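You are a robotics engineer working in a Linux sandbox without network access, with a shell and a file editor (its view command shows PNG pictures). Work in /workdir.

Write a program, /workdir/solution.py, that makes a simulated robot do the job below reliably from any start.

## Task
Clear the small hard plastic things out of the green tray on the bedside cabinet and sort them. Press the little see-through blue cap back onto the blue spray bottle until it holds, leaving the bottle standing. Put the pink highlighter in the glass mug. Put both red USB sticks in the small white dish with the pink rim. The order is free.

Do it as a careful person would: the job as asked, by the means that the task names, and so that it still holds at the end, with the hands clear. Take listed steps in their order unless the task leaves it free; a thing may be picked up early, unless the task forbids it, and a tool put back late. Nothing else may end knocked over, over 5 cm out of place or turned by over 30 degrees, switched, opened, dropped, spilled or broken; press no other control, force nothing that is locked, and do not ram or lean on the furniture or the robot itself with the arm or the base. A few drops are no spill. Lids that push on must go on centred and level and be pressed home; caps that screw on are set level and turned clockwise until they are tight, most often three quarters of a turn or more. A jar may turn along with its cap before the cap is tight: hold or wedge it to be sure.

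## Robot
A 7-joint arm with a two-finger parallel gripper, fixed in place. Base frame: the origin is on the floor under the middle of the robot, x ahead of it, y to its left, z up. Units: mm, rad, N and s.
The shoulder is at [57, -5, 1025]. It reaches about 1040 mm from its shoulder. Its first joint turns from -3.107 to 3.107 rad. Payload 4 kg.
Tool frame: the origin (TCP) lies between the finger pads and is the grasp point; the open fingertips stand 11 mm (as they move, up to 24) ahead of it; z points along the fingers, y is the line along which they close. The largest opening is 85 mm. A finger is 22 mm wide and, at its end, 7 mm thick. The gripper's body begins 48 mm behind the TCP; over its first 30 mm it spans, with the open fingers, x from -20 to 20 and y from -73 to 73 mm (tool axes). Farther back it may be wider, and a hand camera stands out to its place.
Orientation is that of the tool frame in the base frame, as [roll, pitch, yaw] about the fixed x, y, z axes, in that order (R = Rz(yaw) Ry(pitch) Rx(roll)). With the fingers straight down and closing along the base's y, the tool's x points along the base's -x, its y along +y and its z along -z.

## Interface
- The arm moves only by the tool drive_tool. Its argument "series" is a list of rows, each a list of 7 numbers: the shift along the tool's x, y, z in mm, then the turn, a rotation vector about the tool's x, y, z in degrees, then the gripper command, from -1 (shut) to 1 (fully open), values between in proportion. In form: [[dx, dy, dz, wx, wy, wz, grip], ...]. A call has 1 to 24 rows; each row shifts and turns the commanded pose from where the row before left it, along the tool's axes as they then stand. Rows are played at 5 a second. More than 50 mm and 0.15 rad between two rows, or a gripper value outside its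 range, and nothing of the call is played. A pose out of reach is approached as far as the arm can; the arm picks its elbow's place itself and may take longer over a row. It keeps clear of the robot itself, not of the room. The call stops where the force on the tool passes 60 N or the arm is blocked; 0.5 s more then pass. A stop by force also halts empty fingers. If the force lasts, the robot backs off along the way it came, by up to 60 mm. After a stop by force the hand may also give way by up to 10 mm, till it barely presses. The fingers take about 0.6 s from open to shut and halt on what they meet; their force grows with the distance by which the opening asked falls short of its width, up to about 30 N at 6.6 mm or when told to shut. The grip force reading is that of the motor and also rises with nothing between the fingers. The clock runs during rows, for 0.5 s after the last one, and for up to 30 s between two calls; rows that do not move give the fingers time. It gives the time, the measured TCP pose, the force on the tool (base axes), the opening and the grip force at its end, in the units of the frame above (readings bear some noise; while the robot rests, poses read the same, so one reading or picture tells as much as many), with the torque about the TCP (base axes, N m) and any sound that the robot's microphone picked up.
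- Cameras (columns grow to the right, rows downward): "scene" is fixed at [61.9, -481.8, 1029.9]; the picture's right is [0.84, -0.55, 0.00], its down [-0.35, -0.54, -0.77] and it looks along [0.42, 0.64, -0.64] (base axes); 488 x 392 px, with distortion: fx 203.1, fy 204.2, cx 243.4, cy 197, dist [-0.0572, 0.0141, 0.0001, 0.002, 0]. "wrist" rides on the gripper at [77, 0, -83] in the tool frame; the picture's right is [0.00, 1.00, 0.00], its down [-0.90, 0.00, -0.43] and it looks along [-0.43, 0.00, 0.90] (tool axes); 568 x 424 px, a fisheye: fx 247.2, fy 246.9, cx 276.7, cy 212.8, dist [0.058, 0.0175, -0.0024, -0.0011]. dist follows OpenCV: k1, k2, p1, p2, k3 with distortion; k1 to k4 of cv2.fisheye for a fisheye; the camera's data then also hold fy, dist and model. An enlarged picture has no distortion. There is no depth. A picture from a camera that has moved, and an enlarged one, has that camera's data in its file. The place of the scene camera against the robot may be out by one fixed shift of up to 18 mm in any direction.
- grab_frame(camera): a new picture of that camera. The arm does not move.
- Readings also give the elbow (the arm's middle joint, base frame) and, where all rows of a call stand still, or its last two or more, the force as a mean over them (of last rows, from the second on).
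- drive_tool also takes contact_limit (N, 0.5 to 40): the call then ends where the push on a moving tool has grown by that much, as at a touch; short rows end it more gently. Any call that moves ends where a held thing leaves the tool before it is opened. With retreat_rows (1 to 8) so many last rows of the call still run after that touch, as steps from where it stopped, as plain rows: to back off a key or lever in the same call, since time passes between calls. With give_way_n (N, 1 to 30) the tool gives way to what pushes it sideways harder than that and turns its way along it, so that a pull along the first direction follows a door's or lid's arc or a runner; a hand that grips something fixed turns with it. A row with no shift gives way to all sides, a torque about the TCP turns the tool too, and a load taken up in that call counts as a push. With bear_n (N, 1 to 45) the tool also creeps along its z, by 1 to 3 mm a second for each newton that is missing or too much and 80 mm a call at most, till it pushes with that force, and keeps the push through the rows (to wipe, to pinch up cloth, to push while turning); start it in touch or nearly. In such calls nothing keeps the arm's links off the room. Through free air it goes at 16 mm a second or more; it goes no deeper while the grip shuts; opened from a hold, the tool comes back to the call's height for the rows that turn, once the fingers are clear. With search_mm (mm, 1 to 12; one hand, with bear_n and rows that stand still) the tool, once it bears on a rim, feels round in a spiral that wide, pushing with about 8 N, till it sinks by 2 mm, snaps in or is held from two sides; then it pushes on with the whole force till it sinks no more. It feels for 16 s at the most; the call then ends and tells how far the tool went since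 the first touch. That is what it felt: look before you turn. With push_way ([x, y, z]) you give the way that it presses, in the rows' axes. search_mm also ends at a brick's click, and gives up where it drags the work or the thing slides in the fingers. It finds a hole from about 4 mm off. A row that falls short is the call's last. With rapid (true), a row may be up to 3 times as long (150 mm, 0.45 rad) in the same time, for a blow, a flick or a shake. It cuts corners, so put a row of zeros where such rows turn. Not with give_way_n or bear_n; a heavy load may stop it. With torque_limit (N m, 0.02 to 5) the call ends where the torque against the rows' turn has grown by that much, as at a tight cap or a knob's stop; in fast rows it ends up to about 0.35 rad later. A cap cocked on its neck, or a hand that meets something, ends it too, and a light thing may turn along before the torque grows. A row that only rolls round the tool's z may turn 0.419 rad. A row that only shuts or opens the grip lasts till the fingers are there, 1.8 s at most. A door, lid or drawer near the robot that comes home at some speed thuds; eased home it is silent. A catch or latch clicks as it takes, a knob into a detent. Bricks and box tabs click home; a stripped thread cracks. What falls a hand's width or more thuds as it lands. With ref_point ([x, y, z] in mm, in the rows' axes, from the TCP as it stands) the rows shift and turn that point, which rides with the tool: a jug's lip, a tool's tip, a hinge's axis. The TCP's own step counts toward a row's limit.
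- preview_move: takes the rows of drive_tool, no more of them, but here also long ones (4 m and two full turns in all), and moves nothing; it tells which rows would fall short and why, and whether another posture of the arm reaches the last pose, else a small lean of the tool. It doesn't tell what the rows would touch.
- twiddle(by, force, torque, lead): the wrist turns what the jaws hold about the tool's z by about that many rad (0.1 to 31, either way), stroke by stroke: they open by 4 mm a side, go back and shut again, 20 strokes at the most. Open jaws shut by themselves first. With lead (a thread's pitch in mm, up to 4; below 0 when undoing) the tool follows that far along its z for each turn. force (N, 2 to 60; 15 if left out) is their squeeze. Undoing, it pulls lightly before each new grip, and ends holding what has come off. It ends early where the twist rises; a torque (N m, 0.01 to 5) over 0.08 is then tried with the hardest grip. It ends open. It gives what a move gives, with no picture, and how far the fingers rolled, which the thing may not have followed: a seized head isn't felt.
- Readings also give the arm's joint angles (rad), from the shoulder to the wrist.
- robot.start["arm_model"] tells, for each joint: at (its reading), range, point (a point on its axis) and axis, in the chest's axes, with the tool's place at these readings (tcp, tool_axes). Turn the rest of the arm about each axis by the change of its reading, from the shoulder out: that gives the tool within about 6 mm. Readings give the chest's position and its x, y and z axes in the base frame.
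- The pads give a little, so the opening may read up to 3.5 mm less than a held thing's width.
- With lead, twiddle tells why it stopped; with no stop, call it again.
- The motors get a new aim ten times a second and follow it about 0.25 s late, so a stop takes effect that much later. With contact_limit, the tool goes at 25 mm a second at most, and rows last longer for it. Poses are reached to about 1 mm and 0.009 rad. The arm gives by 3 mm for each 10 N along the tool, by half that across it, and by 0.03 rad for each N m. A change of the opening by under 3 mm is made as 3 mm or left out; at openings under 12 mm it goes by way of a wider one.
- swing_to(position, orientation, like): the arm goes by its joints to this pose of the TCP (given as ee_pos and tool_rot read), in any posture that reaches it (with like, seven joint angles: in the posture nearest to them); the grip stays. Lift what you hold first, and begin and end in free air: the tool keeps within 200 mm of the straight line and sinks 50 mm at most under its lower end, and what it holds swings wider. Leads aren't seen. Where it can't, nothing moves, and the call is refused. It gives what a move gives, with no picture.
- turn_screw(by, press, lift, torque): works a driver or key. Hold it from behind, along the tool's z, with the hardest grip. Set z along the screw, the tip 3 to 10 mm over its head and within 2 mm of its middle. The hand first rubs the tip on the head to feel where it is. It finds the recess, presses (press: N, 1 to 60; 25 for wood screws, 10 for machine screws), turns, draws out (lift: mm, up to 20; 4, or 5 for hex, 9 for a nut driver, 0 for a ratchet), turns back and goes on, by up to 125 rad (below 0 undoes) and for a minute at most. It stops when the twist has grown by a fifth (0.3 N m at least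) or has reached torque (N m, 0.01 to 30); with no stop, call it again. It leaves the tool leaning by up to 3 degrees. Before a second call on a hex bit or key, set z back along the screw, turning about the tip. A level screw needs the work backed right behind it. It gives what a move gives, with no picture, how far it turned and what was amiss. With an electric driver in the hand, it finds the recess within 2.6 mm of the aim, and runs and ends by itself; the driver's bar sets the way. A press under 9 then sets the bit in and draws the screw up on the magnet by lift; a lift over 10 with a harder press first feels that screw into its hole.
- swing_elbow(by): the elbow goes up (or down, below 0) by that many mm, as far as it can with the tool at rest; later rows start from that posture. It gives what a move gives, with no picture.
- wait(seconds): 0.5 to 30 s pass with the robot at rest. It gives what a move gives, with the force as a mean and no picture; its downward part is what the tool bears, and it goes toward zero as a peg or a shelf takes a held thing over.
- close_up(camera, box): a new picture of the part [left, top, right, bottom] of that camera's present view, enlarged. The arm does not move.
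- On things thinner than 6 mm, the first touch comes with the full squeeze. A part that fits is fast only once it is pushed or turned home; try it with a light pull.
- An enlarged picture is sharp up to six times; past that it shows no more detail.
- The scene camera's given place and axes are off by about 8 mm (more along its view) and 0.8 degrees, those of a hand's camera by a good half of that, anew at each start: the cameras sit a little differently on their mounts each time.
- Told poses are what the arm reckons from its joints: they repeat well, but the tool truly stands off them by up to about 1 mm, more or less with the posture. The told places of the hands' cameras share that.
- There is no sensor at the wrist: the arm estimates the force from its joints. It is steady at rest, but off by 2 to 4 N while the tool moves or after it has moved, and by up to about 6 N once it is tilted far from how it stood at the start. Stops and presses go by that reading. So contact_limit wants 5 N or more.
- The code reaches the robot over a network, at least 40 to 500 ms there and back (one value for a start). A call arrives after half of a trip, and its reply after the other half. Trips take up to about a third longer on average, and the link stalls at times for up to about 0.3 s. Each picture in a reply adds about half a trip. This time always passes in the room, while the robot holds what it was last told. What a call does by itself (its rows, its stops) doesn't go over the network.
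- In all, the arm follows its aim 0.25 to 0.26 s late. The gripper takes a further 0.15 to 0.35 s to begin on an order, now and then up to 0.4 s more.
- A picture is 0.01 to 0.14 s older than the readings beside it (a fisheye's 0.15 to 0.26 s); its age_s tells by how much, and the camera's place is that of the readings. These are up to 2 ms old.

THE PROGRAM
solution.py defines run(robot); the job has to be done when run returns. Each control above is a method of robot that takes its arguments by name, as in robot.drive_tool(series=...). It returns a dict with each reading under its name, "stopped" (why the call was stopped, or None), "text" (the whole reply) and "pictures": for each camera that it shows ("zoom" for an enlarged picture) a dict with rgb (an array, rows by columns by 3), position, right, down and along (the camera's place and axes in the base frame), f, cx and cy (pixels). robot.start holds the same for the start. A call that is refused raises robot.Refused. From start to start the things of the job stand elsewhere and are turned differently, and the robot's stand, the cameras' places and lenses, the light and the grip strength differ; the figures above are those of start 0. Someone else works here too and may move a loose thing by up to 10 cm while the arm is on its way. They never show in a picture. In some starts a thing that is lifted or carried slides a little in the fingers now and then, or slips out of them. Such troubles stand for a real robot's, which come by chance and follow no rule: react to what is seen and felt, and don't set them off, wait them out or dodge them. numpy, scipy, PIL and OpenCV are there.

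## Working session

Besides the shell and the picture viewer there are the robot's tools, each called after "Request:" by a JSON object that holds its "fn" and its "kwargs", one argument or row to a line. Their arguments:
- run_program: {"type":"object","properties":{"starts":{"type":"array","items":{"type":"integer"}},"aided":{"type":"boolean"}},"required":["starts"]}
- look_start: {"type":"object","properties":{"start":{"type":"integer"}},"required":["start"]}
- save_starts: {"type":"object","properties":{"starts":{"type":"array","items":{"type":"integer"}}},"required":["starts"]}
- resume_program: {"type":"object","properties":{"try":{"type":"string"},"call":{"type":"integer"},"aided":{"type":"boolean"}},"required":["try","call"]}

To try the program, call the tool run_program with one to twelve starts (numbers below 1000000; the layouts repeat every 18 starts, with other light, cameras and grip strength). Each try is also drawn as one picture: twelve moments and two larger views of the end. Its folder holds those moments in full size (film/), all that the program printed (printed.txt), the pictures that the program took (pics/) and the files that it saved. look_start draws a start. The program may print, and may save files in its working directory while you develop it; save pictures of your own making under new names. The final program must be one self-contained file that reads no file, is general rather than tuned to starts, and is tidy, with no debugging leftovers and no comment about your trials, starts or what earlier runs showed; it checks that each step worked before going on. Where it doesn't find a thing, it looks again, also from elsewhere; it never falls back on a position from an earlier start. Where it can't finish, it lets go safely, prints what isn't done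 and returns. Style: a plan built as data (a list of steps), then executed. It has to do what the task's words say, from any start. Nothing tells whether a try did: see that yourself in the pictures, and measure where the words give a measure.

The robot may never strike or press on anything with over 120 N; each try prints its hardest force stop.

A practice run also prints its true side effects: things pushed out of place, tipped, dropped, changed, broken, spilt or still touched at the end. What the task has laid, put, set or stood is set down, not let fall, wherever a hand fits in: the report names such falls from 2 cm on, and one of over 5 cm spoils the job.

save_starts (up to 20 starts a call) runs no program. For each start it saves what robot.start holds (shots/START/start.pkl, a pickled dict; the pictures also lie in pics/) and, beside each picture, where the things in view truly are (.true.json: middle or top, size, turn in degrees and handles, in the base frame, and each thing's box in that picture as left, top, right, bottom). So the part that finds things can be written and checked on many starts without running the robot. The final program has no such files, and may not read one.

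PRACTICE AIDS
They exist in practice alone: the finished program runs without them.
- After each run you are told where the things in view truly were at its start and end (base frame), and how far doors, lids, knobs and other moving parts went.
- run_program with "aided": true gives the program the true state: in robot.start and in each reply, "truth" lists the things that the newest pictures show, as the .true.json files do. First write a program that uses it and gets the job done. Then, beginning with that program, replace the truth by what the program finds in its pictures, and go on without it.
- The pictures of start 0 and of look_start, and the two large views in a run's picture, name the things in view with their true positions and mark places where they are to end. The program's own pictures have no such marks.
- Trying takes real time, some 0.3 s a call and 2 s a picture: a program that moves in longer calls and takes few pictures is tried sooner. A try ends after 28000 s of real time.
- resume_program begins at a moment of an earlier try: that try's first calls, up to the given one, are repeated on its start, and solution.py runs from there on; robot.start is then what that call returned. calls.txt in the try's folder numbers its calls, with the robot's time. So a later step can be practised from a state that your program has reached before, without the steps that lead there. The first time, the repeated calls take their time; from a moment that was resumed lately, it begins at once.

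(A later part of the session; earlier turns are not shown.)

```bash
cd /workdir && cat src/c_vision.py src/d_things.py
```

```text
# ---------------------------------------------------------------- pictures

HUES = {"red": (1, -1, 0), "blue": (-1, 0, 1), "yellow": (1, 0, -1), "violet": (0, -1, 1),
        "lilac": (1, -2, 1), "green": (-1, 2, -1)}


class View:
    """One enlarged wrist picture, white-balanced, with the poses of the tool and of the camera."""

    def __init__(self, picture, tool=Pose(), mount=CAMERA, white=(1, 1, 1)):
        self.tool, self.camera = tool, tool @ mount
        self.focal, self.centre = picture["f"], np.array([picture["cx"], picture["cy"]])
        self.rgb = picture["rgb"].astype(np.float32) / np.float32(white)
        self.maps = {}

    def local(self, points):
        return (points - self.camera.p) @ self.camera.R

    def project(self, points):
        local = self.local(points)
        return local[..., :2] / np.maximum(local[..., 2:], 1) * self.focal + self.centre

    def covers(self, points, margin=0):
        """Which pixels the hull of these points covers."""
        mask = np.zeros(self.rgb.shape[:2], np.uint8)
        hull = cv2.convexHull(np.clip(self.project(points), -5000, 5000).astype(np.int32))
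        cv2.fillConvexPoly(mask, hull, 1)
        return cv2.dilate(mask, np.ones((2 * margin + 1,) * 2, np.uint8)) > 0

    def ray(self, pixel):
        return unit(self.camera.R @ np.append((pixel - self.centre) / self.focal, 1))

    def shows(self, pixels, border=3):
        return np.all((pixels > border) & (pixels < np.array(self.rgb.shape[1::-1]) - 1 - border), axis=-1)

    def map(self, hue):
        """How strongly each pixel has a hue, whatever its brightness; "light" is the brightness."""
        if hue not in self.maps:
            rgb = cv2.GaussianBlur(self.rgb, (0, 0), 0.8)
            light = rgb.mean(axis=2)
            self.maps[hue] = light / 255 if hue == "light" else rgb @ np.float32(HUES[hue]) / (light + 6)
        return self.maps[hue]

    def sample(self, hue, pixels, outside=np.nan):
        return map_coordinates(self.map(hue), [pixels[..., 1], pixels[..., 0]], order=1, cval=outside)

    def edges(self, hue, pixels, normals, reach):
        """Along each normal, the offset at which the hue falls most steeply, and by how much it falls."""
        steps = np.arange(-reach - 3, reach + 3.01, 0.5)
        lines = pixels[:, None] + normals[:, None] * steps[:, None]
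        across = (normals[:, ::-1] * [1, -1])[:, None]
        profile = np.mean([self.sample(hue, lines + k * across) for k in (-2, -1, 0, 1, 2)], axis=0)
        fall = np.nan_to_num(-10 * gaussian_filter1d(profile, 1.6, axis=1, order=1))[:, 5:-5]
        best = np.clip(fall.argmax(axis=1), 1, fall.shape[1] - 2)
        before, peak, after = (fall[np.arange(len(best)), best + k] for k in (-1, 0, 1))
        offset = steps[5:-5][best] + 0.25 * (before - after) / np.minimum(before - 2 * peak + after, -1e-9)
        return np.clip(offset, -reach, reach), np.where((peak >= before) & (peak >= after), peak, 0)


def silhouette(*parts, count=70):
    """An outline function for a body made of convex parts, each given as points.

    An outline function gives points on the body and, in the picture, their outward normals.
    """
    def outline(view, pose):
        shadows = [view.project(pose @ part).astype(np.float32) for part in parts]
        rims = [cv2.convexHull(shadow, returnPoints=False).ravel() for shadow in shadows]
        points, normals = [], []
        for part, shadow, rim in zip(parts, shadows, rims):
            sides = shadow[np.roll(rim, -1)] - shadow[rim]
            ends = np.cumsum(norm(sides))
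            marks = (np.arange(count) + 0.5) / count * ends[-1]
            side = np.searchsorted(ends, marks)
            share = (ends[side] - marks) / norm(sides)[side]
            spots = part[rim[side]] * share[:, None] + part[np.roll(rim, -1)[side]] * (1 - share[:, None])
            others = [s[r] for s, r in zip(shadows, rims) if s is not shadow]
            free = [all(cv2.pointPolygonTest(other, tuple(pixel), True) < -2 for other in others)
                    for pixel in view.project(pose @ spots)]
            points.append(spots[free])
            normals.append(unit(sides[side][free][:, ::-1] * [1, -1]))
        return np.vstack(points), np.vstack(normals)
    return outline


def curves(*lines):
    """An outline function for edges given as (points, direction in which the hue falls across them)."""
    points = np.vstack([line for line, _ in lines])
    tangents = np.vstack([unit(np.gradient(line, axis=0)) for line, _ in lines])
    falls = np.vstack([np.broadcast_to(fall, line.shape) for line, fall in lines])

    def outline(view, pose):
        pixels = view.project(pose @ points)
        normals = unit((view.project(pose @ (points + 0.1 * tangents)) - pixels)[:, ::-1] * [1, -1])
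        side = np.sum(normals * (view.project(pose @ (points + 0.1 * falls)) - pixels), axis=1)
        return points, normals * np.sign(side)[:, None]
    return outline


Fit = namedtuple("Fit", "pose support")


def fit(sights, hue, contrast, guess, slack, reaches, pivot=np.zeros(3)):
    """Move a body from `guess` till its outlines lie on edges of the hue.

    sights: (view, outline function) pairs. slack: how far the guess may be off, along and about the
    body's own axes through the pivot. reaches: how far edges are searched for in each round. The
    support of the result is the share of the outline that has an edge under it.
    """
    def placed(change):
        return guess @ Pose(pivot + change[:3], turn(change[3:])) @ Pose(-pivot)

    def misses(change):
        pose = placed(change)
        return np.concatenate([np.sum((view.project(pose @ points) - targets) * normals, axis=1) / scale
                               for view, points, targets, normals, scale in matches])

    change, stiffness = np.zeros(6), 0.5 / (np.square(slack) + 1e-8)
    for reach in reaches:
        pose, matches, total = placed(change), [], 1
        for view, outline in sights:
            points, normals = outline(view, pose)
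            pixels = view.project(pose @ points)
            scale = view.focal / max(view.local(pose @ points)[:, 2].mean(), 40)
            offsets, falls = view.edges(hue, pixels, normals, max(reach * scale, 2))
            good = falls > contrast
            matches.append((view, points[good], (pixels + normals * offsets[:, None])[good], normals[good], scale))
            total += max(view.shows(pixels).sum(), len(points) / 2)
        for _ in range(6):
            miss = misses(change)
            slope = np.column_stack([(misses(change + 0.01 * axis) - miss) / 0.01 for axis in np.eye(6)])
            weighted = slope.T * (3 / reach) / (1 + (4 * miss / reach) ** 2)
            change -= np.linalg.solve(weighted @ slope + np.diag(stiffness), weighted @ miss + stiffness * change)
    return Fit(placed(change), np.sum(abs(misses(change)) < reaches[-1] / 2) / total)


def measure_mount(opened, shut):
    """The camera's true pose on the hand, from the edges of the open and of the shut gripper."""
    sights = [(View(opened), curves(*OPEN_EDGES)), (View(shut), curves(*SHUT_EDGES))]
    shifts = np.array(list(product(range(-20, 21), repeat=3)))
    score = np.zeros(len(shifts))
    for view, outline in sights:
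        light = np.log(view.map("light") + 0.04)
        slopes = np.dstack([gaussian_filter(light, 2.5, order=order) for order in ((0, 1), (1, 0))])
        points, normals = outline(view, Pose())
        for point, normal in zip(points[::2], normals[::2]):
            column, row = np.clip(np.rint(view.project(point + shifts)).astype(int), 0, len(light) - 1).T
            score -= np.clip(slopes[row, column] @ normal, -0.05, 0.05)
    hand = fit(sights, "light", 0.01, Pose(shifts[score.argmax()]), (9, 9, 9, 2, 2, 2), (1.5, 1, 0.6, 0.4, 0.3))
    return Fit(hand.pose.inverse() @ CAMERA, hand.support)


def measure_white(shut, mount):
    """The colour cast of the camera and the light, from the neutral grey sides of the shut pads."""
    view = View(shut, mount=mount)
    spots = np.array(list(product([11], (-4, -3, -2, 2, 3, 4), range(-10, 17))))
    column, row = np.rint(view.project(spots)).astype(int).T
    grey = view.rgb[row, column].mean(axis=0)
    return grey / grey.mean()


# ---------------------------------------------------------------- the things

FAR, NEAR = (8, 4, 2.5, 2), (6, 3, 1.5, 1, 0.8)          # edge searches in a survey and in a close look


class Kind:
    """What a thing looks like (its hue and convex parts) and what room it takes (rods with a radius)."""

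    def __init__(self, name, hue, contrast, parts, rods):
        self.name, self.hue, self.contrast = name, hue, contrast
        self.points, self.outlines, self.rods = np.vstack(parts), [silhouette(*parts)], np.array(rods, float)
        self.middle = (self.points.min(axis=0) + self.points.max(axis=0)) / 2
        self.radius = norm(self.points - self.middle).max()

    def fit(self, views, guesses, reaches, slack, pivot=np.zeros(3)):
        """The best of the fits that start from these guesses."""
        sights = list(product(views, self.outlines))
        fits = [fit(sights, self.hue, self.contrast, guess, slack, reaches, pivot) for guess in guesses]
        return max(fits, key=lambda found: found.support)

    def fit_roughly(self, views, guess, slack):
        """A lenient fit of the silhouette alone, for pictures from afar."""
        return fit(list(product(views, self.outlines[:1])), self.hue, self.contrast, guess, slack, FAR + (5,))

    def support(self, views, pose):
        """How well the outline at this very pose is borne out by the worst of these views."""
        return min(self.fit([view], [pose], (1.5,), (0,) * 6).support for view in views)

    def balls(self):
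        """The room it takes, as balls (x, y, z, radius)."""
        return np.vstack([np.linspace(rod[[0, 1, 2, 6]], rod[3:], 7) for rod in self.rods])


def chain(points, radius):
    return [(*start, *end, radius) for start, end in zip(points, points[1:])]


def rounded(length, width, corner, height):
    """A closed loop round a level rectangle with round corners."""
    loop = [arc(corner, height, 90 * k, 90 * k + 90, 4) + (x * (length / 2 - corner), y * (width / 2 - corner), 0)
            for k, (x, y) in enumerate(((1, 1), (-1, 1), (-1, -1), (1, -1)))]
    return np.vstack(loop + [loop[0][:1]])


def cap_arcs(view, pose):
    """Outline function: the part of the cap's rim that shows through it, and the edge of its top."""
    eye = pose.inverse() @ view.camera.p
    near = heading(eye)
    inner = near + 180 * (eye[2] > 0)
    lines = [(arc(11.85, 0, inner - 65, inner + 65, 30), -arc(1, 0, inner - 65, inner + 65, 30))]
    if eye[2] > 50:
        lines.append((arc(9.55, 26.6, near - 75, near + 75, 20), -arc(1, 0, near - 75, near + 75, 20)))
    return curves(*lines)(view, pose)


# Lying things have their length along x and their origin in the middle (of the red part, for a stick,
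# whose plug is toward +x). Round things have their axis along z and their origin at the foot.
COLLAR_TOP, SEAT, STEP_TOP, BUTTON_TOP = 163, 163.4, 167, 185
MUG_FLOOR, MUG_RIM, DISH_FLOOR, TRAY_FLOOR = 8, 88, 8, 4
DISH_INSIDE = (27, 50), (DISH_FLOOR, 23)                 # radii and heights
STANDING = (6, 6, 1, 0, 0, 0)

PEN = Kind("highlighter", "red", 0.1,
           [lathe((8, -53.8), (8.6, 14), (8.6, 52), (7.7, 58), (5.8, 60.5)) @ turn(90 * Y).T],
           [(-53, 0, 0, 53, 0, 0, 8.7)])
STICK = Kind("USB stick", "red", 0.15,
             [np.vstack([rounded(44.1 - 2 * cut, 17.9 - 2 * cut, 3.7 - cut, side * height)
                         for cut, height in ((0, 1.8), (0.7, 3.6), (2.5, 4.3)) for side in (1, -1)])],
             [(-18, y, 0, 32, y, 0, 4.5) for y in (-4.5, 4.5)])
CAP = Kind("cap", "blue", 0.04, [lathe((11.7, 0), (11.1, 23.8), (9.85, 26.35))],
           [(0, 0, 7, 0, 0, 19, 12.5)])
CAP.outlines.append(cap_arcs)
BOTTLE = Kind("spray bottle", "blue", 0.15,
              [lathe((20.2, 0), (20.2, 127), (11.3, 144.5)), lathe((13, 144.5), (13, 162.5), (12.45, COLLAR_TOP)),
               lathe((8.3, COLLAR_TOP), (8.3, STEP_TOP)),
               lathe((7.3, 172.1), (7.3, 183.8), (6.95, 184.65), (6.1, BUTTON_TOP))],
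              [(0, 0, 15, 0, 0, 120, 21), (0, 0, 140, 0, 0, 178, 14)])
MUG = Kind("mug", "yellow", 0.015, [lathe((31.5, 0), (35.5, 4), (38.7, MUG_RIM))],
           [rod for height in (12, 36, 60, 85) for rod in chain(arc(37, height, count=13), 3)])
DISH = Kind("dish", "yellow", 0.03, [lathe((55.6, 22), (55.6, 23))],
            chain(arc(54, 21.5, count=17), 2.5) + chain(arc(43, 12, count=17), 2.5))
TRAY = Kind("tray", "green", 0.05, [np.vstack([rounded(201, 141, 16, 25), rounded(198, 138, 14, 1)])],
            chain(rounded(196, 136, 14, 22.5), 2.5) + chain(rounded(192, 132, 14, 12), 3))

LOOSE = PEN, STICK, CAP

Thing = namedtuple("Thing", "kind pose")


def reddish(view):
    return (view.map("red") > 0.25) & (view.map("violet") > -0.2) & (view.map("light") > 0.06)


def pink(view):
    return reddish(view) & (view.map("violet") > 0.1 * view.map("red"))


def red(view):
    return reddish(view) & ~pink(view) & (view.map("red") > 0.45)


def blue(view):
    return (view.map("blue") > 0.22) & (view.map("light") > 0.08)


def tidy(mask, drop, bridge=1):
    """The mask without specks up to `drop` wide and with gaps up to `bridge` wide closed."""
    mask = cv2.morphologyEx(mask.astype(np.uint8), cv2.MORPH_OPEN, np.ones((drop, drop), np.uint8))
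    return cv2.morphologyEx(mask, cv2.MORPH_CLOSE, np.ones((bridge, bridge), np.uint8))


def triangulate(views, masks):
    """The point in space on which the masks are centred, or None."""
    if min(mask.sum() for mask in masks) < 25:
        return None
    rays = [view.ray(np.argwhere(mask).mean(axis=0)[::-1]) for view, mask in zip(views, masks)]
    across = [np.eye(3) - np.outer(ray, ray) for ray in rays]
    point = np.linalg.lstsq(sum(across), sum(a @ view.camera.p for a, view in zip(across, views)), rcond=None)[0]
    return point if max(norm(a @ (point - view.camera.p)) for a, view in zip(across, views)) < 12 else None


def together_then_singly(views):
    """All views, then each by itself, for a thing that may be hidden in one of them."""
    return [views] + [[view] for view in views if len(views) > 1]


Patch = namedtuple("Patch", "pose length width area")


class Grid:
    """Evenly spaced spots on a level plane, onto which pictures are laid."""

    def __init__(self, pose, length, width, spacing):
        x, y = np.meshgrid(np.arange(-length / 2, length / 2, spacing), np.arange(-width / 2, width / 2, spacing))
        self.spots, self.spacing = pose @ np.dstack([x, y, 0 * x]), spacing

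    def lay(self, view, mask):
        pixels = view.project(self.spots)
        return map_coordinates(mask.astype(np.float32), [pixels[..., 1], pixels[..., 0]], order=1) > 0.5

    def patches(self, mask, smallest):
        """The rectangles round the mask's connected patches, the largest first."""
        count, labels, stats, _ = cv2.connectedComponentsWithStats(mask)
        found = []
        for label in range(1, count):
            area = stats[label, cv2.CC_STAT_AREA] * self.spacing ** 2
            if area > smallest:
                spots = self.spots[labels == label]
                middle, (length, width), angle = cv2.minAreaRect(spots[:, :2].astype(np.float32))
                pose = Pose((*middle, spots[0, 2]), turn((angle + 90 * (width > length)) * Z))
                found.append(Patch(pose, max(length, width), min(length, width), area))
        return sorted(found, key=lambda patch: -patch.area)


def find_round(kind, views, spots):
    """Try the outline of an upright round thing on all spots, and measure it on the best one."""
    heights, radii = kind.points[:, 2], norm(kind.points[:, :2])
    widest = radii > 0.85 * radii.max()
    low, high = heights[widest].min(), heights[widest].max()
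    foot, rim = radii[heights == low].max(), radii[heights == high].max()
    sides = [np.linspace((0, side * foot, low), (0, side * rim, high), 8) for side in (1, -1) if high - low > 20]
    edge = np.vstack([arc(foot, low, -80, 80, 9), arc(rim, high, 100, 260, 9)] + sides)
    score = np.zeros(len(spots))
    for view in views:
        ahead = unit(flat(view.camera.p - spots))[:, None]
        outward = edge[:, :1] * ahead + edge[:, 1:2] * np.cross(Z, ahead)
        inside, outside = (view.sample(kind.hue, view.project(spots[:, None] + edge * Z + outward + gap * unit(outward)))
                           for gap in (-5, 5))
        score += np.clip(np.nan_to_num(inside - outside) / (3 * kind.contrast), -1, 1).mean(axis=1) / len(views)
    found = kind.fit_roughly(views, Pose(spots[score.argmax()]), STANDING)
    return Thing(kind, found.pose) if score.max() > 0.4 and found.support > 0.5 else None


def with_plug_ahead(pose, views):
    """A stick's pose, turned so that its x axis points to the end beyond which the plug shows."""
    def stands_out(candidate):
        def tone(y):
            spots = candidate @ np.array(list(product((26, 29, 32), (y - 3, y, y + 3), [0])))
            return np.array([np.nanmean(view.sample(hue, view.project(spots), 0))
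                             for view in views for hue in ("light", "lilac", "yellow")])
        return min(norm(tone(0) - tone(13)), norm(tone(0) - tone(-13)))
    return max((pose, pose @ Pose(axes=turn(180 * Z))), key=stands_out)


def cap_height(bottle, views):
    """How high up the bottle at this pose the rim of a cap is, going by the cap's top; None if there is no cap."""
    far = heading(bottle.p - views[0].camera.p)
    span = far - 70, far + 70, 30
    edge = curves((arc(10.6, 25.3, *span), arc(1, 0, *span)))
    found = fit(list(product(views, [edge])), CAP.hue, CAP.contrast, bottle + STEP_TOP * Z, (0, 0, 6, 0, 0, 0), FAR[1:])
    return found.pose.p[2] - bottle.p[2] if found.support > 0.5 else None


def measure_loose(thing, views):
    """Fit a loose thing as it lies as a rule, unless it fits clearly better leaning or fallen over."""
    def best(middles, lies, turns):
        guesses = [Pose(middle, bearing) @ Pose(-lie @ kind.middle, lie) for middle in middles for lie in lies]
        return kind.fit(views, guesses, NEAR, (6, 6, 5) + turns, kind.middle)

    kind, pose = thing
    bearing, usual, shifts = turn(heading(pose.R[:, 0]) * Z), [np.eye(3)], (0,)
    if kind is PEN:
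        usual, shifts = [turn(flip * Z) for flip in (0, 180)], (0, -11, 11, -22, 22, -33, 33)
        odd = [lie @ turn(slope * Y) for lie in usual for slope in (-10, 10)]
    elif kind is STICK:
        odd = [turn(slope * Y) @ turn(roll * X) for roll in (0, 90) for slope in (0, -20, 20)]
    else:
        odd = [turn(180 * X)] + [turn(yaw * Z) @ turn(90 * Y) for yaw in range(0, 360, 30)]
    plain = best([pose @ (kind.middle + shift * X) for shift in shifts], usual, (0, 0, 8))
    other = best([pose @ kind.middle, plain.pose @ kind.middle], odd, (8, 1, 0) if kind is CAP else (0, 8, 8))
    return other if other.support > plain.support + 0.07 else plain


def measure(thing, views):
    """The thing as close views show it, or None if it isn't there in all of them."""
    kind, pose = thing
    if kind in LOOSE:
        found = measure_loose(thing, views)
    else:
        spiral = [pose + 3 * k ** 0.5 * level(137.5 * k) for k in range(20)]
        found = kind.fit(views, spiral, NEAR[1:] if kind is BOTTLE else FAR, STANDING)
    if kind.support(views, found.pose) < (0.5 if kind is BOTTLE else 0.3):
        return None
    return Thing(kind, with_plug_ahead(found.pose, views) if kind is STICK else found.pose)


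def still_there(thing, view):
    """Whether this view shows the thing where it was measured."""
    kind, pose = thing
    guesses = [pose @ Pose(shift * X) for shift in ((0, -8, 8, -20, 20, -32, 32) if kind is PEN else (0,))]
    found = kind.fit([view], guesses, NEAR[1:4], (5, 3, 0.5, 0, 0, 0))
    return found.support > 0.3 and norm(found.pose.p - pose.p) < 6
```

```bash
cd /workdir && cat src/e_scene.py src/f_arm.py
```

```text
# ---------------------------------------------------------------- the scene

class Scene:
    """The cabinet's top and what was last seen on it. The top's y axis points to the wall."""

    def __init__(self, top, length, width):
        self.top, self.length, self.width = top, length, width
        self.things = []
        self.pen_in_mug, self.sticks_in_dish, self.cap_on_bottle = False, 0, False

    @classmethod
    def around(cls, spot, views):
        """Find the lilac top on which this spot lies. The wall is behind its farther long side."""
        grid = Grid(Pose(spot), 1200, 1200, 3)
        seen = np.zeros(grid.spots.shape[:2], bool)
        for view in views:
            light = view.map("light")
            lilac = (view.map("lilac") > 0.07) & (view.map("blue") < 0.22) & (view.map("red") < 0.15)
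            if lilac.any():
                seen |= grid.lay(view, lilac & (light > 0.6 * np.percentile(light[lilac], 80)))
        patches = grid.patches(tidy(seen, 3, 5), 30000)
        if not patches:
            return None
        top, length, width, _ = patches[0]
        return cls(top if top.R[:, 1] @ top.p > 0 else top @ Pose(axes=turn(180 * Z)), length, width)

    @property
    def front(self):
        """The heading that leads away from the wall."""
        return heading(-self.top.R[:, 1])

    def grid(self, height, margin, spacing):
        return Grid(self.top + height * Z, self.length + 2 * margin, self.width + 2 * margin, spacing)

    def all(self, kind):
        return [thing for thing in self.things if thing.kind is kind]

    def free(self, kind):
        """The things of this kind, but for those that have been put away in the dish."""
        return [thing for thing in self.all(kind) if kind is not STICK or not self.in_dish(thing.pose.p)]

    def in_dish(self, point):
        return any(norm(flat(point - dish.pose.p)) < 45 for dish in self.all(DISH))

    def replace(self, old, new=None):
        self.things = [thing for thing in self.things if thing is not old] + [new] * (new is not None)

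    def find_standing(self, kind, views):
        spots = self.grid(0, 0, 4).spots.reshape(-1, 3)
        for other in self.things:
            if kind is MUG and other.kind in (DISH, BOTTLE):
                spots = spots[norm(flat(spots - other.pose.p)) > 50]
        return next(filter(None, (find_round(kind, some, spots) for some in together_then_singly(views))), None)

    def find_tray(self, views):
        grid = self.grid(12, -5, 2)
        green = np.all([grid.lay(view, view.map("green") > 0.06) for view in views], axis=0)
        for patch in grid.patches(tidy(green, 3, 9), 9000)[:2]:
            found = TRAY.fit(views, [patch.pose + -12 * Z], (14,) + FAR, (6, 6, 0, 0, 0, 4))
            if found.support > 0.4:
                return Thing(TRAY, found.pose)
        return None

    def read(self, views):
        """Take stock of everything from pictures of the whole top."""
        tray, self.things = next(iter(self.all(TRAY)), None), []
        for kind in (BOTTLE, DISH, MUG):
            self.replace(None, self.find_standing(kind, views))
        if self.things and not tray:
            self.top.p[2] = np.median([thing.pose.p[2] for thing in self.things])
        self.things = [Thing(kind, Pose(flat(pose.p) + self.top.p[2] * Z)) for kind, pose in self.things]
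        self.replace(None, self.find_tray(views) or tray)
        self.pen_in_mug = any(self.holds_pen(mug, views) for mug in self.all(MUG))
        self.sticks_in_dish = 0
        for view in views:
            sticks = self.patches(view, red(view), 3, 5, 180)
            pens = [] if self.pen_in_mug else self.patches(view, pink(view), 5, 11, 700)[:1]
            caps = [] if self.cap_on_bottle else self.patches(view, blue(view), 7, 5, 220)
            for kind, patches in ((STICK, sticks), (PEN, pens), (CAP, caps)):
                for patch in patches:
                    self.note(kind, patch, views)
            areas = [patch.area for patch in sticks if self.in_dish(patch.pose.p)]
            self.sticks_in_dish = max(self.sticks_in_dish, sum(1 + (area > 1100) for area in areas))

    def patches(self, view, mask, drop, bridge, smallest):
        """Where a picture's mask, less the bottle, falls on the top or in the dish."""
        for bottle in self.all(BOTTLE):
            mask = mask & ~view.covers(bottle.pose @ lathe((24, 0), (24, 130), (15, 197)), 2)
        grid, reach = self.grid(12, 25, 1), (self.length / 2, self.width / 2)
        return [patch for patch in grid.patches(tidy(grid.lay(view, mask), drop, bridge), smallest)
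                if np.all(abs(self.top.inverse() @ patch.pose.p)[:2] < reach) or self.in_dish(patch.pose.p)]

    def note(self, kind, patch, views):
        """Add a loose thing where a patch of its colour was seen, if its outline is there too."""
        known = [norm(flat(thing.pose @ kind.middle - patch.pose.p)) < 14 for thing in self.all(kind)]
        if any(known) or patch.length > 5 * kind.radius:
            return
        floor = self.top.p[2] + (DISH_FLOOR if self.in_dish(patch.pose.p) else TRAY_FLOOR)
        fallen = [turn(yaw * Z) @ turn(90 * Y) for yaw in range(0, 360, 45) if kind is CAP]
        for axes, some in product([patch.pose.R] + fallen, together_then_singly(views)):
            guess = Pose(flat(patch.pose.p - axes @ kind.middle) + (floor - min(kind.points @ axes[2])) * Z, axes)
            upward = abs(axes[2])
            found = kind.fit_roughly(some, guess, np.append(6 - 6 * upward, 8 * upward))
            if found.support > 0.6:
                self.replace(None, Thing(kind, found.pose))
                return

    @staticmethod
    def holds_pen(mug, views):
        room = mug.pose @ lathe((36, 0), (40, MUG_RIM), (65, 135))
        middle = triangulate(views, [tidy(pink(view), 2) & view.covers(room) for view in views])
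        return middle is not None and norm(flat(middle - mug.pose.p)) < 45 and 35 < middle[2] - mug.pose.p[2] < 115

    def clearance(self, balls, poses, ignoring=None):
        """The least gap between these balls, at any of these tool poses, and what is known to be there:
        the wall, the bed beside the cabinet's far end, the top (which fingertips may near), the things."""
        centres = np.vstack([pose @ balls[:, :3] for pose in poses])
        radii = np.tile(balls[:, 3], len(poses))
        x, y, z = (self.top.inverse() @ centres).T
        far_end = np.sign(self.top.R[:, 0] @ self.top.p)
        gaps = [self.width / 2 + 18 - y, self.length / 2 + 35 - far_end * x, np.where(radii >= 13, z - 5, np.inf)]
        for thing in self.things:
            if thing is not ignoring:
                rods = thing.kind.rods
                if thing.kind is MUG and self.pen_in_mug:
                    rods = np.vstack([rods, chain(arc(42, 112, count=13), 12)])
                start, along = thing.pose @ rods[:, :3], (rods[:, 3:6] - rods[:, :3]) @ thing.pose.R.T
                offsets = centres[:, None] - start
                share = np.clip(np.sum(offsets * along, axis=2) / np.sum(along ** 2, axis=1), 0, 1)
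                gaps.append(np.min(norm(offsets - share[..., None] * along) - rods[:, 6], axis=1))
        return np.min(np.array(gaps) - radii)


# ---------------------------------------------------------------- the arm

class Arm:
    """Moves, grips and takes pictures. `held` is the thing in the fingers, posed in the tool frame."""

    def __init__(self, robot):
        self.robot, self.reply = robot, robot.start
        self.opening, self.held, self.heard_snap = FULLY_OPEN, None, False
        self.mount, self.white = CAMERA, (1, 1, 1)
        self.told_mount, self.looks = CAMERA, 0
        self.lens = robot.start["pictures"]["wrist"]
        model = robot.start["arm_model"]
        shoulder, elbow, wrist = np.array(model["point"])[1::2]
        self.shoulder = robot.start["chest position"] + shoulder
        self.span = norm(elbow - shoulder) + norm(wrist - elbow)
        self.hand_length = norm(model["tcp"] - wrist)

    @property
    def pose(self):
        return Pose(self.reply["ee_pos"], Rotation.from_euler("xyz", self.reply["tool_rot"]).as_matrix())

    @property
    def width(self):
        return self.reply["gripper_width"]

    def winding(self, pose):
        """How far the last joint is turned from its stop at this pose: 0 to 360."""
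        return (heading(pose.R[:, 1]) - 90 - heading(pose @ (-self.hand_length * Z))) % 360

    def reaches(self, pose):
        wrist = pose @ (-self.hand_length * Z)
        return 300 < norm(wrist - self.shoulder) < self.span - 12 and 16 < self.winding(pose) < 335

    def play(self, steps, **options):
        rows = [[*map(float, step), 2 * self.opening / FULLY_OPEN - 1] for step in steps]
        for first in range(0, len(rows), 24):
            self.reply = self.robot.drive_tool(series=rows[first:first + 24], **options)
            self.heard_snap |= "snap" in self.reply["text"]
            if self.reply["stopped"]:
                break
        if self.held and "left the tool" in str(self.reply["stopped"]):
            self.reply = self.robot.wait(seconds=1)
        if self.held and self.width < 5:
            name, self.held = self.held.kind.name, None
            raise Setback(f"the {name} slipped out of the fingers")

    def rest(self):
        self.play(np.zeros((2, 6)))

    def shift(self, vector, pace):
        """Shift the aim by this vector, whether or not the tool can follow."""
        count = int(np.ceil(norm(vector) / pace))
        self.play([np.append(vector @ self.pose.R / count, np.zeros(3))] * count + [np.zeros(6)] * 2)

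    def steps(self, goals, pace):
        """Rows that lead through the goals, easing in and out of each leg."""
        poses = [self.pose]
        for goal in goals:
            start = poses[-1]
            count = int(np.ceil(1.5 * max(norm(goal.p - start.p) / pace, norm(start.turn_to(goal)) / 8, 1e-6)))
            poses += [start.toward(goal, s * s * (3 - 2 * s)) for s in np.arange(1, count + 1) / count]
        return [np.append(a.inverse() @ b.p, a.turn_to(b)) for a, b in zip(poses, poses[1:])]

    def move(self, *goals, within=1.5, pace=45):
        """Move through free air and come to rest at the last goal."""
        goal = goals[-1]
        for _ in range(4):
            self.play(self.steps(goals, pace) + [np.zeros(6)] * 2)
            miss, askew = norm(goal.p - self.pose.p), norm(self.pose.turn_to(goal))
            if self.reply["stopped"] or miss > 25 or (miss < within and askew < 0.5 + within / 2):
                break
            goals = [goal]
        if miss > 4 or askew > 4:
            raise Setback("the arm did not get where it was sent")

    def touch(self, goal, force, pace=6):
        """Move gently toward the goal. Tells whether something was touched on the way."""
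        self.play(self.steps([goal], pace) + [np.zeros(6)], contact_limit=force)
        return bool(self.reply["stopped"])

    def press(self, gap, force):
        """Cross a small gap, press down with this force and ease off there. Gives the pose at the deepest.

        The arm gives outward under the load, so the aim leans inward to keep the tool in its place.
        """
        step, unloaded = -3 * (Z + 0.3 * unit(flat(self.pose.p))), self.reply["wrist_force"][2]
        aim = self.pose.p - gap * Z
        self.shift(-gap * Z, 1)
        for _ in range(6):
            self.shift(step, 1.5)
            aim += step
            if self.reply["wrist_force"][2] - unloaded > force:
                break
        deepest = self.pose
        self.shift(deepest.p - aim, 3)
        return deepest

    def swing(self, goal):
        """Go by the joints, into a posture with the elbow up. Tells whether that could be done."""
        like = [np.radians(heading(goal.p)), 0.6, 0, 1.9, 0, 0.6, np.radians(self.winding(goal) - 180)]
        angles = Rotation.from_matrix(goal.R).as_euler("xyz")
        try:
            self.reply = self.robot.swing_to(position=goal.p.tolist(), orientation=angles.tolist(), like=like)
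        except self.robot.Refused:
            return False
        self.rest()
        return True

    def open(self, opening):
        self.held = None
        if opening != self.opening:
            self.opening = opening
            self.rest()

    def picture(self, point, radius):
        """An enlarged wrist picture of the ball of this radius round this point."""
        local = (self.pose @ self.mount).inverse() @ point
        angle = np.arctan2(norm(local[:2]), local[2])
        centre = (self.lens["cx"], self.lens["cy"]) + self.lens["f"] * angle * unit(local[:2])
        half = int(np.clip(self.lens["f"] * np.arctan(radius / norm(local)), 47, 205))
        x, y = np.clip(centre, half, np.array(self.lens["rgb"].shape[1::-1]) - half - 1).astype(int).tolist()
        return self.robot.close_up(camera="wrist", box=[x - half, y - half, x + half, y + half])["pictures"]["zoom"]

    def look(self, point, radius):
        """A view of that ball. The tool's pose is taken from the picture's data, which are the steadier."""
        picture = self.picture(point, radius)
        told = Pose(picture["position"], np.column_stack([picture[axis] for axis in ("right", "down", "along")]))
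        self.looks += 1
        self.told_mount = self.told_mount.toward(self.pose.inverse() @ told, 1 / self.looks)
        return View(picture, told @ self.told_mount.inverse(), self.mount, self.white)

    def look_down(self):
        """A picture of all that lies under the hand."""
        return self.look(self.pose @ (-20, 0, 300), 380)

    def calibrate(self):
        """Measure the camera's mount and colour cast. Tells whether the gripper showed well enough."""
        self.open(0)
        shut = self.picture(self.pose @ (11, 0, 3), 32)
        self.open(FULLY_OPEN)
        mount = measure_mount(self.picture(self.pose @ (11, 0, -15), 58), shut)
        if mount.support > 0.7:
            self.mount, self.white = mount.pose, measure_white(shut, mount.pose)
        return mount.support > 0.7
```

```bash
cd /workdir && cat src/g_worker.py
```

```text
# ---------------------------------------------------------------- looking and lining up

Way = namedtuple("Way", "cost pose opening")        # a tool pose for working on a thing; low cost is best

# How a thing is come at: the height from which it is measured, the height and radius of the part looked
# at, the sideways offsets of the two looks, and the room that the hand must and should have there.
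Approach = namedtuple("Approach", "hover height radius sides least room")
APPROACHES = {
    PEN: Approach(65, 0, 85, (45, 0), 1, 5),
    STICK: Approach(65, 0, 50, (45, 0), 1, 5),
    CAP: Approach(65, 13, 42, (45, 0), 1, 5),
    MUG: Approach(100, 55, 90, (45, 0), 0, 12),
    DISH: Approach(38, 22, 80, (30, 0), -1.5, 3),
    BOTTLE: Approach(44, 165, 36, (25, -25), 0, 15),
    TRAY: Approach(45, 12, 140, (45, 0), 0, 8),
}
OVERVIEW = 320


def lookout(kind, goal):
    """The pose from which a thing is measured: over the goal, and drawn back from a thing to be taken."""
    return goal + APPROACHES[kind].hover * (Z - flat(goal.R[:, 2]) * (kind in LOOSE))


class Worker:
    """The arm together with what it knows of the scene."""

    def __init__(self, robot):
        self.arm, self.scene = Arm(robot), None
        self.tight_spots = []       # where a grasp has failed

    def find_cabinet(self):
        """Look round for the red and pink things, then from above them for the top that they are on."""
        arm, calibrated = self.arm, False
        for bearing in (0, 25, -25, 50, -50):
            axes = downward(bearing + 212, -12)
            ahead, aside = level(bearing), level(bearing + 90)
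            station = Pose(arm.shoulder + 380 * ahead - 200 * Z, axes)
            if not arm.swing(station + -60 * aside):
                continue
            calibrated = calibrated or arm.calibrate()
            views = []
            for side in (-60, 60):
                arm.move(station + side * aside)
                views.append(arm.look_down())
            spot = triangulate(views, [tidy(reddish(view), 2) for view in views])
            if spot is None or not 400 < norm(spot - arm.shoulder) < 1100:
                continue
            spot, views = spot - 11 * Z, []
            for side in (0, 120):
                arm.move(Pose(spot + OVERVIEW * Z - 60 * ahead + side * aside, axes))
                calibrated = calibrated or arm.calibrate()
                views.append(arm.look_down())
            self.scene = Scene.around(spot, views)
            if self.scene and calibrated:
                return
        raise Setback("the cabinet with the things on it is not to be seen")

    def survey(self, enough):
        """Look over the whole top, and again from other places till `enough(scene)` holds."""
        arm, scene = self.arm, self.scene
        for places in (((60, 10), (-60, 10)), ((-140, 50), (120, 50)), ((110, -70), (-110, -70))):
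            stations = [Pose(scene.top @ (x, y, OVERVIEW), downward(scene.front + 5, -10)) for x, y in places]
            if not all(map(arm.reaches, stations)):
                continue
            views = []
            for station in sorted(stations, key=lambda pose: norm(pose.p - arm.pose.p)):
                self.travel(station)
                if not arm.held:
                    arm.open(FULLY_OPEN)
                views.append(arm.look(scene.top @ (0, 20, 30), 0.72 * scene.length))
            scene.read(views)
            if not (enough(scene) or scene.all(CAP) or scene.cap_on_bottle or arm.held):
                self.look_for_cap_on_bottle()
            if enough(scene):
                return

    def look_for_cap_on_bottle(self):
        """See whether the cap is down on its seat, or only rests on the bottle and so is still loose."""
        def ways(bottle):
            return [Way(abs(swing) / 20, Pose(bottle.pose @ (0, 0, BUTTON_TOP + 12), axes), FULLY_OPEN)
                    for swing in range(-90, 180, 10) for axes in [downward(self.scene.front + swing, -15)]]

        if not self.scene.all(BOTTLE):
            return
        bottle, way = self.choose(BOTTLE, ways)
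        bottle, views = self.inspect(bottle, way.pose)
        height = bottle and cap_height(bottle.pose, views)
        if height and abs(height - SEAT) < 1.2:
            self.scene.cap_on_bottle = True
        elif height and height > SEAT:
            self.scene.replace(None, Thing(CAP, bottle.pose + height * Z))

    def balls(self, opening=None):
        """The room that the hand takes with what it holds."""
        hand, held = hand_balls(self.arm.width if opening is None else opening), self.arm.held
        if not held:
            return hand
        load = held.kind.balls()
        return np.vstack([hand, np.column_stack([held.pose @ load[:, :3], load[:, 3]])])

    def travel(self, goal):
        """Rise, cross as low as is clear, and come down to the goal."""
        arm, scene, here, balls = self.arm, self.scene, self.arm.pose, self.balls()
        wound = arm.winding(goal) - arm.winding(here)
        lowest = max(here.p[2], goal.p[2])
        for height in np.arange(lowest, max(scene.top.p[2] + OVERVIEW, lowest + 1), 30):
            route = [pose + (height - pose.p[2]) * Z for pose in (here, goal)]
            room = np.clip(scene.clearance(balls, route) - 2, 4, 15)
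            if abs(wound) > 130:
                yaw = heading(here.R[:, 1]) + 90 + wound / 2
                midway = Pose((route[0].p + route[1].p) / 2, downward(yaw, 0))
                nearer = [midway + -back * unit(flat(midway.p)) for back in range(0, 200, 20)]
                route.insert(1, next(filter(arm.reaches, nearer), midway))
            poses = [a.toward(b, share) for a, b in zip(route, route[1:]) for share in np.linspace(0, 1, 25)]
            if scene.clearance(balls, poses) > room:
                break
        arm.move(*route, goal)

    def choose(self, kind, ways, near=None):
        """The best thing of this kind and way to it that the arm can come down to without touching."""
        def extra(way):
            return min(norm(near.turn_to(way.pose)) / 6 + norm(near.p - way.pose.p) / 10, 3) if near else 0

        hover, *_, least, room = APPROACHES[kind]
        options = [(way.cost + extra(way), thing, way) for thing in self.scene.free(kind) for way in ways(thing)]
        best, lowest = None, np.inf
        for cost, thing, way in sorted(options, key=lambda option: option[0]):
            if cost >= lowest:
                break
            descent = [way.pose + share * hover * Z for share in (0, 0.1, 0.22, 0.4, 0.62, 1)]
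            descent.append(lookout(kind, way.pose))
            if all(map(self.arm.reaches, descent)):
                gap = self.scene.clearance(self.balls(way.opening), descent, None if kind in (MUG, TRAY) else thing)
                cost += 10 * max(1 - gap / room, 0)
                if gap > least and cost < lowest:
                    best, lowest = (thing, way), cost
        if best is None:
            raise Setback(f"there is no room for the hand at the {kind.name}" if options
                          else f"the {kind.name} is not to be seen")
        return best

    def inspect(self, thing, goal):
        """Measure a thing from two places above the goal, and note where it is now."""
        arm, (_, height, radius, sides, *_) = self.arm, APPROACHES[thing.kind]
        station = lookout(thing.kind, goal)

        def merit(across):
            aside = station + sides[0] * across
            room = self.scene.clearance(self.balls(), [aside])
            return arm.reaches(aside), min(room, 20), across @ (arm.pose.p - station.p)

        across, views = max(station.R[:, 1], -station.R[:, 1], key=merit), []
        for side in sides:
            self.travel(station + side * across)
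            views.append(arm.look(thing.pose @ (height * Z), radius))
        seen = measure(thing, views)
        self.scene.replace(thing, seen)
        return seen, views

    def line_up(self, kind, ways):
        """Go above the best of the `ways(thing)` to a thing of this kind, and measure the thing and
        the hold from there, till the choice stands. Gives the thing and the way."""
        seen = goal = None
        for _ in range(6):
            if not self.scene.free(kind):
                self.survey(lambda scene: scene.free(kind))
            thing, way = self.choose(kind, ways, near=goal)
            if thing is seen and norm(way.pose.p - goal.p) < 18 and norm(goal.turn_to(way.pose)) < 10:
                return thing, way
            goal = way.pose
            if not self.arm.held:
                self.arm.open(way.opening)
            seen, _ = self.inspect(thing, goal)
            if self.arm.held:
                self.check_hold()
            if not seen:
                self.survey(lambda scene: scene.free(kind))
        raise Setback(f"the hand could not be lined up with the {kind.name}")

    def confirm(self, thing):
        """Take a last look from close by, as someone may have moved the thing."""
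        approach = APPROACHES[thing.kind]
        if not still_there(thing, self.arm.look(thing.pose @ (approach.height * Z), approach.radius)):
            self.scene.replace(thing)
            raise Setback(f"the {thing.kind.name} is no longer where it was")

    def check_hold(self):
        """Measure how the held thing lies in the fingers; it may have slid or swung."""
        arm, (kind, before) = self.arm, self.arm.held
        view = arm.look(arm.pose @ (before @ kind.middle), kind.radius + 15)
        pads = Pose((0, 0, TIP - 7))
        slack, reaches = ((4, 4, 4, 6, 6, 0), NEAR + (0.5,)) if kind is CAP else ((6, 3, 0.5, 6, 6, 6), NEAR)
        pivot = before.inverse() @ pads.p
        found = kind.fit([view], [view.tool @ before], reaches[1:], slack, pivot)
        if found.support < 0.6:
            guesses = [view.tool @ (pads @ Pose(axes=turn(swing * Y)) @ pads.inverse() @ before + slide * Z)
                       for swing in (0, -10, 10, -22, 22, -36, 36, -50) for slide in (0, 5, 10)]
            found = kind.fit([view], guesses, reaches, slack, pivot)
        if found.support < 0.3:
            arm.rest()
            raise Setback(f"the {kind.name} cannot be made out in the fingers")
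        arm.held = Thing(kind, view.tool.inverse() @ found.pose)
```

```bash
cd /workdir && cat src/h_skills.py
```

```text
# ---------------------------------------------------------------- taking and putting

GRIP_WIDTHS = {PEN: (12, 19), STICK: (6.5, 21), CAP: (20, 25.5)}


def slant(axis):
    """How far a direction in the tool frame leans from the fingers' way toward the camera's side."""
    return np.degrees(np.arctan2(axis[0], axis[2]))


def fingertips(opening):
    return box((-11, -opening / 2 - 6, TIP), (11, opening / 2 + 6, TIP))


def grasp(cost, point, depth, yaw, tilt, opening, lean=0):
    """The way that has the fingertips on both sides of the point, and this far down past it."""
    axes = turn(lean * level(yaw)) @ downward(yaw, tilt)
    lowest = (fingertips(opening) @ axes.T)[:, 2].min()
    return Way(cost, Pose(point - flat(TIP * axes[:, 2]) - (depth + lowest) * Z, axes), opening)


def pen_grasps(pen, front):
    """Near one end and from aslant, so that the other end can be made to point down."""
    for end, shift, tilt, lean, gap in product((1, -1), (33, 27, 39, 20, 45), (35, 28, 42, 52), (0, -8, 8), (14, 8)):
        along = end * pen.R[:, 0]
        cost = (end < 0) + abs(shift - 33) / 6 + abs(tilt - 35) / 7 + abs(lean) / 2 + (14 - gap) / 4
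        yield grasp(cost, pen.p - shift * along, 6.5, heading(along), tilt, 17 + gap, lean)


def stick_grasps(stick, front):
    """Across the red part, whether it lies flat or on its edge."""
    width, depth = (17, 3) if abs(stick.R[2, 2]) > 0.7 else (9, 6)
    for end, shift, tilt, lean, gap in product((1, -1), (3, -3, 9, -9), (12, 22, 2, -12, 32), (0, -8, 8), (14, 8)):
        cost = (end < 0) + abs(shift - 3) / 6 + abs(tilt - 12) / 7 + abs(lean) / 2 + (14 - gap) / 4
        yield grasp(cost, stick @ (shift * X), depth, heading(end * stick.R[:, 0]), tilt, width + gap, lean)


def cap_grasps(cap, front):
    """From above if it stands. If it has fallen over, from so far aslant that it can be given a quarter turn."""
    middle, mouth = cap @ CAP.middle, -cap.R[:, 2]
    if abs(mouth[2]) > 0.7:
        tilts, depth = ((-15, -24), 7.7) if mouth[2] < 0 else ((45, -45), 10)
        for swing, tilt, opening in product(range(-180, 180, 15), tilts, (44, 33)):
            cost = abs(swing) / 30 + (tilt != tilts[0]) * 2 + (44 - opening) / 6
            yield grasp(cost, middle, depth, front + swing, tilt, opening)
        return
    for end, tilt, lean, opening in product((1, -1), (45, 0, -20, 20), (0, -8, 8, -16, 16), (40, 32)):
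        cost = (tilt != 45) * 15 + abs(tilt) / 20 + abs(lean) / 2 + (40 - opening) / 6
        yield grasp(cost, middle + 2 * mouth, 10, heading(end * mouth), end * tilt, opening, lean)


def drags(thing, cost):
    """The shut fingertips on top of the thing."""
    kind, pose = thing
    top = np.append((pose @ kind.middle)[:2], (pose @ kind.points)[:, 2].max())
    for yaw, tilt, side in product(range(0, 360, 15), (0, -20), (0, -3, 3)):
        spot = top + tilt / 3 * level(yaw) + side * level(yaw + 90)
        yield grasp(cost + abs(tilt) / 4 + abs(side), spot, 0, yaw, tilt, 0)


def drag_clear(worker, thing, way):
    """With the fingertips lightly on it, slide the thing to where it has more room."""
    arm, scene = worker.arm, worker.scene

    def room(shift):
        moved = thing.pose + shift
        return scene.clearance(thing.kind.balls(), [moved], thing) - norm(moved.p - scene.top.p) / 10

    print(f"The {thing.kind.name} lies too tight to be grasped and is slid aside.")
    arm.touch(way.pose + -8 * Z, 5, pace=3)
    arm.shift(-2 * Z, 1)
    arm.shift(max((24 * level(bearing) for bearing in range(0, 360, 15)), key=room), 3)
    arm.shift(40 * Z, 10)


def pick(worker, kind):
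    """Take up the loose thing of this kind that is easiest to get at, and see how it is held.
    Where there is no room for that, only make room."""
    arm, grasps = worker.arm, {PEN: pen_grasps, STICK: stick_grasps, CAP: cap_grasps}[kind]

    def ways(thing):
        tight = any(norm(thing.pose.p - spot) < 8 for spot in worker.tight_spots)
        return [*grasps(thing.pose, worker.scene.front), *drags(thing, -5 if tight else 30)]

    thing, way = worker.line_up(kind, ways)
    arm.open(way.opening)
    arm.move(way.pose + 45 * Z, way.pose + 25 * Z, within=0.8)
    worker.confirm(thing)
    if not way.opening:
        worker.tight_spots.clear()
        return drag_clear(worker, thing, way)
    if arm.touch(way.pose, 8):
        if arm.pose.p[2] > way.pose.p[2] + 4:
            worker.tight_spots.append(thing.pose.p)
            raise Setback(f"the fingers met something above the {kind.name}")
        arm.move(arm.pose + 1.5 * Z, within=3)
    arm.open(0)
    if not GRIP_WIDTHS[kind][0] < arm.width < GRIP_WIDTHS[kind][1]:
        arm.open(way.opening)
        raise Setback(f"the fingers did not close on the {kind.name}")
    worker.scene.replace(thing)
    in_tool = arm.pose.inverse() @ thing.pose
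    arm.held = Thing(kind, in_tool + -(in_tool @ kind.middle)[1] * Y)
    arm.move(arm.pose + 45 * Z, within=3, pace=20)
    worker.check_hold()


def resting(arm, place, offset, axes):
    """The tool pose with these axes that has the held thing just down on the floor of the dish or tray,
    this far off its middle."""
    kind, pose = arm.held
    centres = pose @ kind.balls()[:, :3] @ axes.T
    points = np.vstack([pose @ kind.points @ axes.T, centres - 4 * Z, fingertips(arm.width) @ axes.T])
    aside = offset - flat(centres.mean(axis=0))
    floor = np.interp(norm(flat(points + aside)), *DISH_INSIDE) if place.kind is DISH else TRAY_FLOOR
    return Pose(place.pose.p + aside + np.max(floor - points[:, 2]) * Z, axes)


def lower(worker, place, way, hover, early):
    """Bring the held thing down onto the place and let go, unless it is stopped more than `early` too high.

    The mug and the tray are felt for; the dish is not pressed on, as that would tip it.
    """
    arm = worker.arm
    arm.move(way.pose + max(arm.pose.p[2] - way.pose.p[2], hover) * Z, way.pose + hover * Z)
    arm.touch(way.pose if place.kind is DISH else way.pose + -8 * Z, 6.5)
    if arm.pose.p[2] > way.pose.p[2] + early:
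        raise Setback(f"the {arm.held.kind.name} met something on its way down")
    if place.kind is not TRAY:
        worker.confirm(place)
    arm.open(way.opening)


def stand_in_mug(worker):
    """Lower the held highlighter into the mug till it touches the bottom, and let it lean."""
    arm = worker.arm

    def ways(mug):
        pen = arm.held.pose
        along = pen.R[:, 0] * np.sign(pen.R[:, 0] @ (pen.p - TIP * Z))
        for swing in range(-90, 180, 15):
            axes = downward(worker.scene.front + swing, np.clip(15 - slant(along), -45, 0))
            bottom = mug.pose.p + MUG_FLOOR * Z + 40 * flat(axes @ along)
            yield Way(abs(swing) / 30, Pose(bottom - axes @ (pen.p + 60 * along), axes), 30)

    lower(worker, *worker.line_up(MUG, ways), APPROACHES[MUG].hover, early=20)
    arm.move(arm.pose + (20 * Z - 70 * arm.pose.R[:, 2]), within=3)


def lay_in_dish(worker):
    """Set the held USB stick down in the dish, to one side, which leaves room for the other."""
    arm = worker.arm

    def ways(dish):
        along = arm.held.pose.R[:, 0]
        tilt = np.clip(90 - slant(along * np.sign(along[0])), -20, 35)
        for swing, side in product(range(-180, 180, 15), (15, -15, 19, -19, 24, -24, 30, -30)):
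            axes = downward(heading(arm.pose.R[:, 1]) + 90 + swing, tilt)
            yield Way(abs(swing) / 45 + abs(side) / 2, resting(arm, dish, side * axes[:, 1], axes), arm.width + 7)

    lower(worker, *worker.line_up(DISH, ways), 20, early=10)
    arm.move(arm.pose + 70 * Z, within=3)


def set_down(worker):
    """Set the held thing on a free part of the tray; the cap upright, if the wrist can turn that far,
    or else on its side with its closed end toward the robot, from where it can be turned further."""
    arm, (kind, pose) = worker.arm, worker.arm.held
    axis = -pose.R[:, 2] if kind is CAP else pose.R[:, 0]

    def ways(tray):
        for lie, yaw, x, y in product((0, 90, -90), range(0, 360, 15), (0, -50, 50), (0, -35, 35)):
            tilt = wrapped(lie - slant(axis))
            if abs(tilt) < 55 and (lie or kind is CAP):
                axes = downward(yaw, np.clip(tilt, -48, 48))
                cost = abs(wrapped(yaw - heading(arm.pose.R[:, 1]) - 90)) / 90 + (abs(x) + abs(y)) / 30
                if lie and kind is CAP:
                    cost += 20 - 8 * (axes @ axis) @ unit(flat(tray.pose.p))
                yield Way(cost, resting(arm, tray, tray.pose.R @ (x, y, 0), axes), arm.width + 12)

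    tray, way = worker.choose(TRAY, ways)
    worker.travel(way.pose + APPROACHES[TRAY].hover * Z)
    lower(worker, tray, way, 25, early=15)
    arm.move(arm.pose + 60 * Z, within=3)


def press_on_bottle(worker):
    """Centre the held cap over the spray button, lower it onto its seat and press till it snaps."""
    arm = worker.arm

    def ways(bottle):
        for swing in range(-90, 180, 10):
            axes = downward(worker.scene.front + swing, -slant(-arm.held.pose.R[:, 2]))
            yield Way(abs(swing) / 20, Pose(bottle.pose.p + SEAT * Z - axes @ arm.held.pose.p, axes), 40)

    def rim_at(height):
        return seat + (height - SEAT) * Z

    if not -5 < slant(-arm.held.pose.R[:, 2]) < 33:
        return set_down(worker)
    bottle, way = worker.line_up(BOTTLE, ways)
    seat, arm.heard_snap = way.pose, False
    arm.move(rim_at(BUTTON_TOP + 12), within=0.6)
    worker.confirm(bottle)
    if arm.touch(rim_at(STEP_TOP + 3), 5, pace=2):
        raise Setback("the cap did not pass over the spray button")
    sight = (seat @ arm.mount).p - (seat @ arm.held.pose).p
    for offset in [0 * X] * 2 + [0.7 * level(bearing) for bearing in (0, 180, 60, 240, 120, 300)]:
        arm.move(rim_at(STEP_TOP + 1.5) + offset, within=0.4, pace=4)
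        pressed = arm.press(3, 12)
        height = SEAT + pressed.p[2] - seat.p[2]
        if height < SEAT - 4:
            raise Setback("the bottle did not bear the cap")
        if arm.heard_snap or height < (SEAT + STEP_TOP) / 2:
            arm.open(way.opening)
            return arm.move(arm.pose + 50 * Z, within=3)
        # The pictures are least sure along the line of sight, and the height felt tells that error.
        seat += np.clip(height - STEP_TOP, -1, 1) * sight / sight[2]
    raise Setback("the cap did not snap on")


def let_go(worker):
    """Come straight down till something is touched, and open the fingers there."""
    arm = worker.arm
    arm.touch(arm.pose + (worker.scene.top.p[2] - arm.pose.p[2]) * Z, 5)
    arm.open(arm.width + 12)
    rise(worker)


def rise(worker):
    """Go straight up, clear of everything."""
    arm = worker.arm
    arm.shift(10 * Z, 3)
    arm.move(arm.pose + max(worker.scene.top.p[2] + 230 - arm.pose.p[2], 40) * Z, within=3)


# ---------------------------------------------------------------- the plan

Step = namedtuple("Step", "goal take place put done")

PLAN = [
    Step("the highlighter is in the mug", PEN, MUG, stand_in_mug,
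         lambda scene: scene.pen_in_mug),
    Step("one USB stick is in the dish", STICK, DISH, lay_in_dish,
         lambda scene: scene.sticks_in_dish >= 1),
    Step("both USB sticks are in the dish", STICK, DISH, lay_in_dish,
         lambda scene: scene.sticks_in_dish >= 2 and not scene.free(STICK)),
    Step("the cap is fast on the standing bottle", CAP, BOTTLE, press_on_bottle,
         lambda scene: scene.cap_on_bottle and scene.all(BOTTLE)),
]
ROUNDS, TRIES = 3, 4


def attempt(action, worker, *arguments):
    """Carry out an action. After a setback, tell of it and get the hand clear."""
    try:
        return action(worker, *arguments)
    except (Setback, worker.arm.robot.Refused) as trouble:
        print(f"Setback: {trouble}.")
    with suppress(Setback):
        rise(worker)


def carry_out(step, worker):
    """Try a step till a fresh survey shows it done, or the tries are used up. The hand ends empty."""
    def ready(scene):
        return step.done(scene) or (scene.free(step.take) and scene.all(step.place))

    if not ready(worker.scene):
        attempt(Worker.survey, worker, ready)
    for _ in range(TRIES):
        if step.done(worker.scene) or not ready(worker.scene):
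            return
        attempt(pick, worker, step.take)
        for put in (step.put, step.put, step.put, set_down, let_go):
            if worker.arm.held:
                attempt(put, worker)
        attempt(Worker.survey, worker, ready)


def run(robot):
    worker = Worker(robot)
    try:
        worker.find_cabinet()
    except Setback as trouble:
        print(f"Nothing was done: {trouble}.")
        return
    for step in PLAN * ROUNDS:
        carry_out(step, worker)
    left = [step.goal for step in PLAN if not step.done(worker.scene)]
    print("Not achieved: " + "; ".join(left) + "." if left else "All done.")
```

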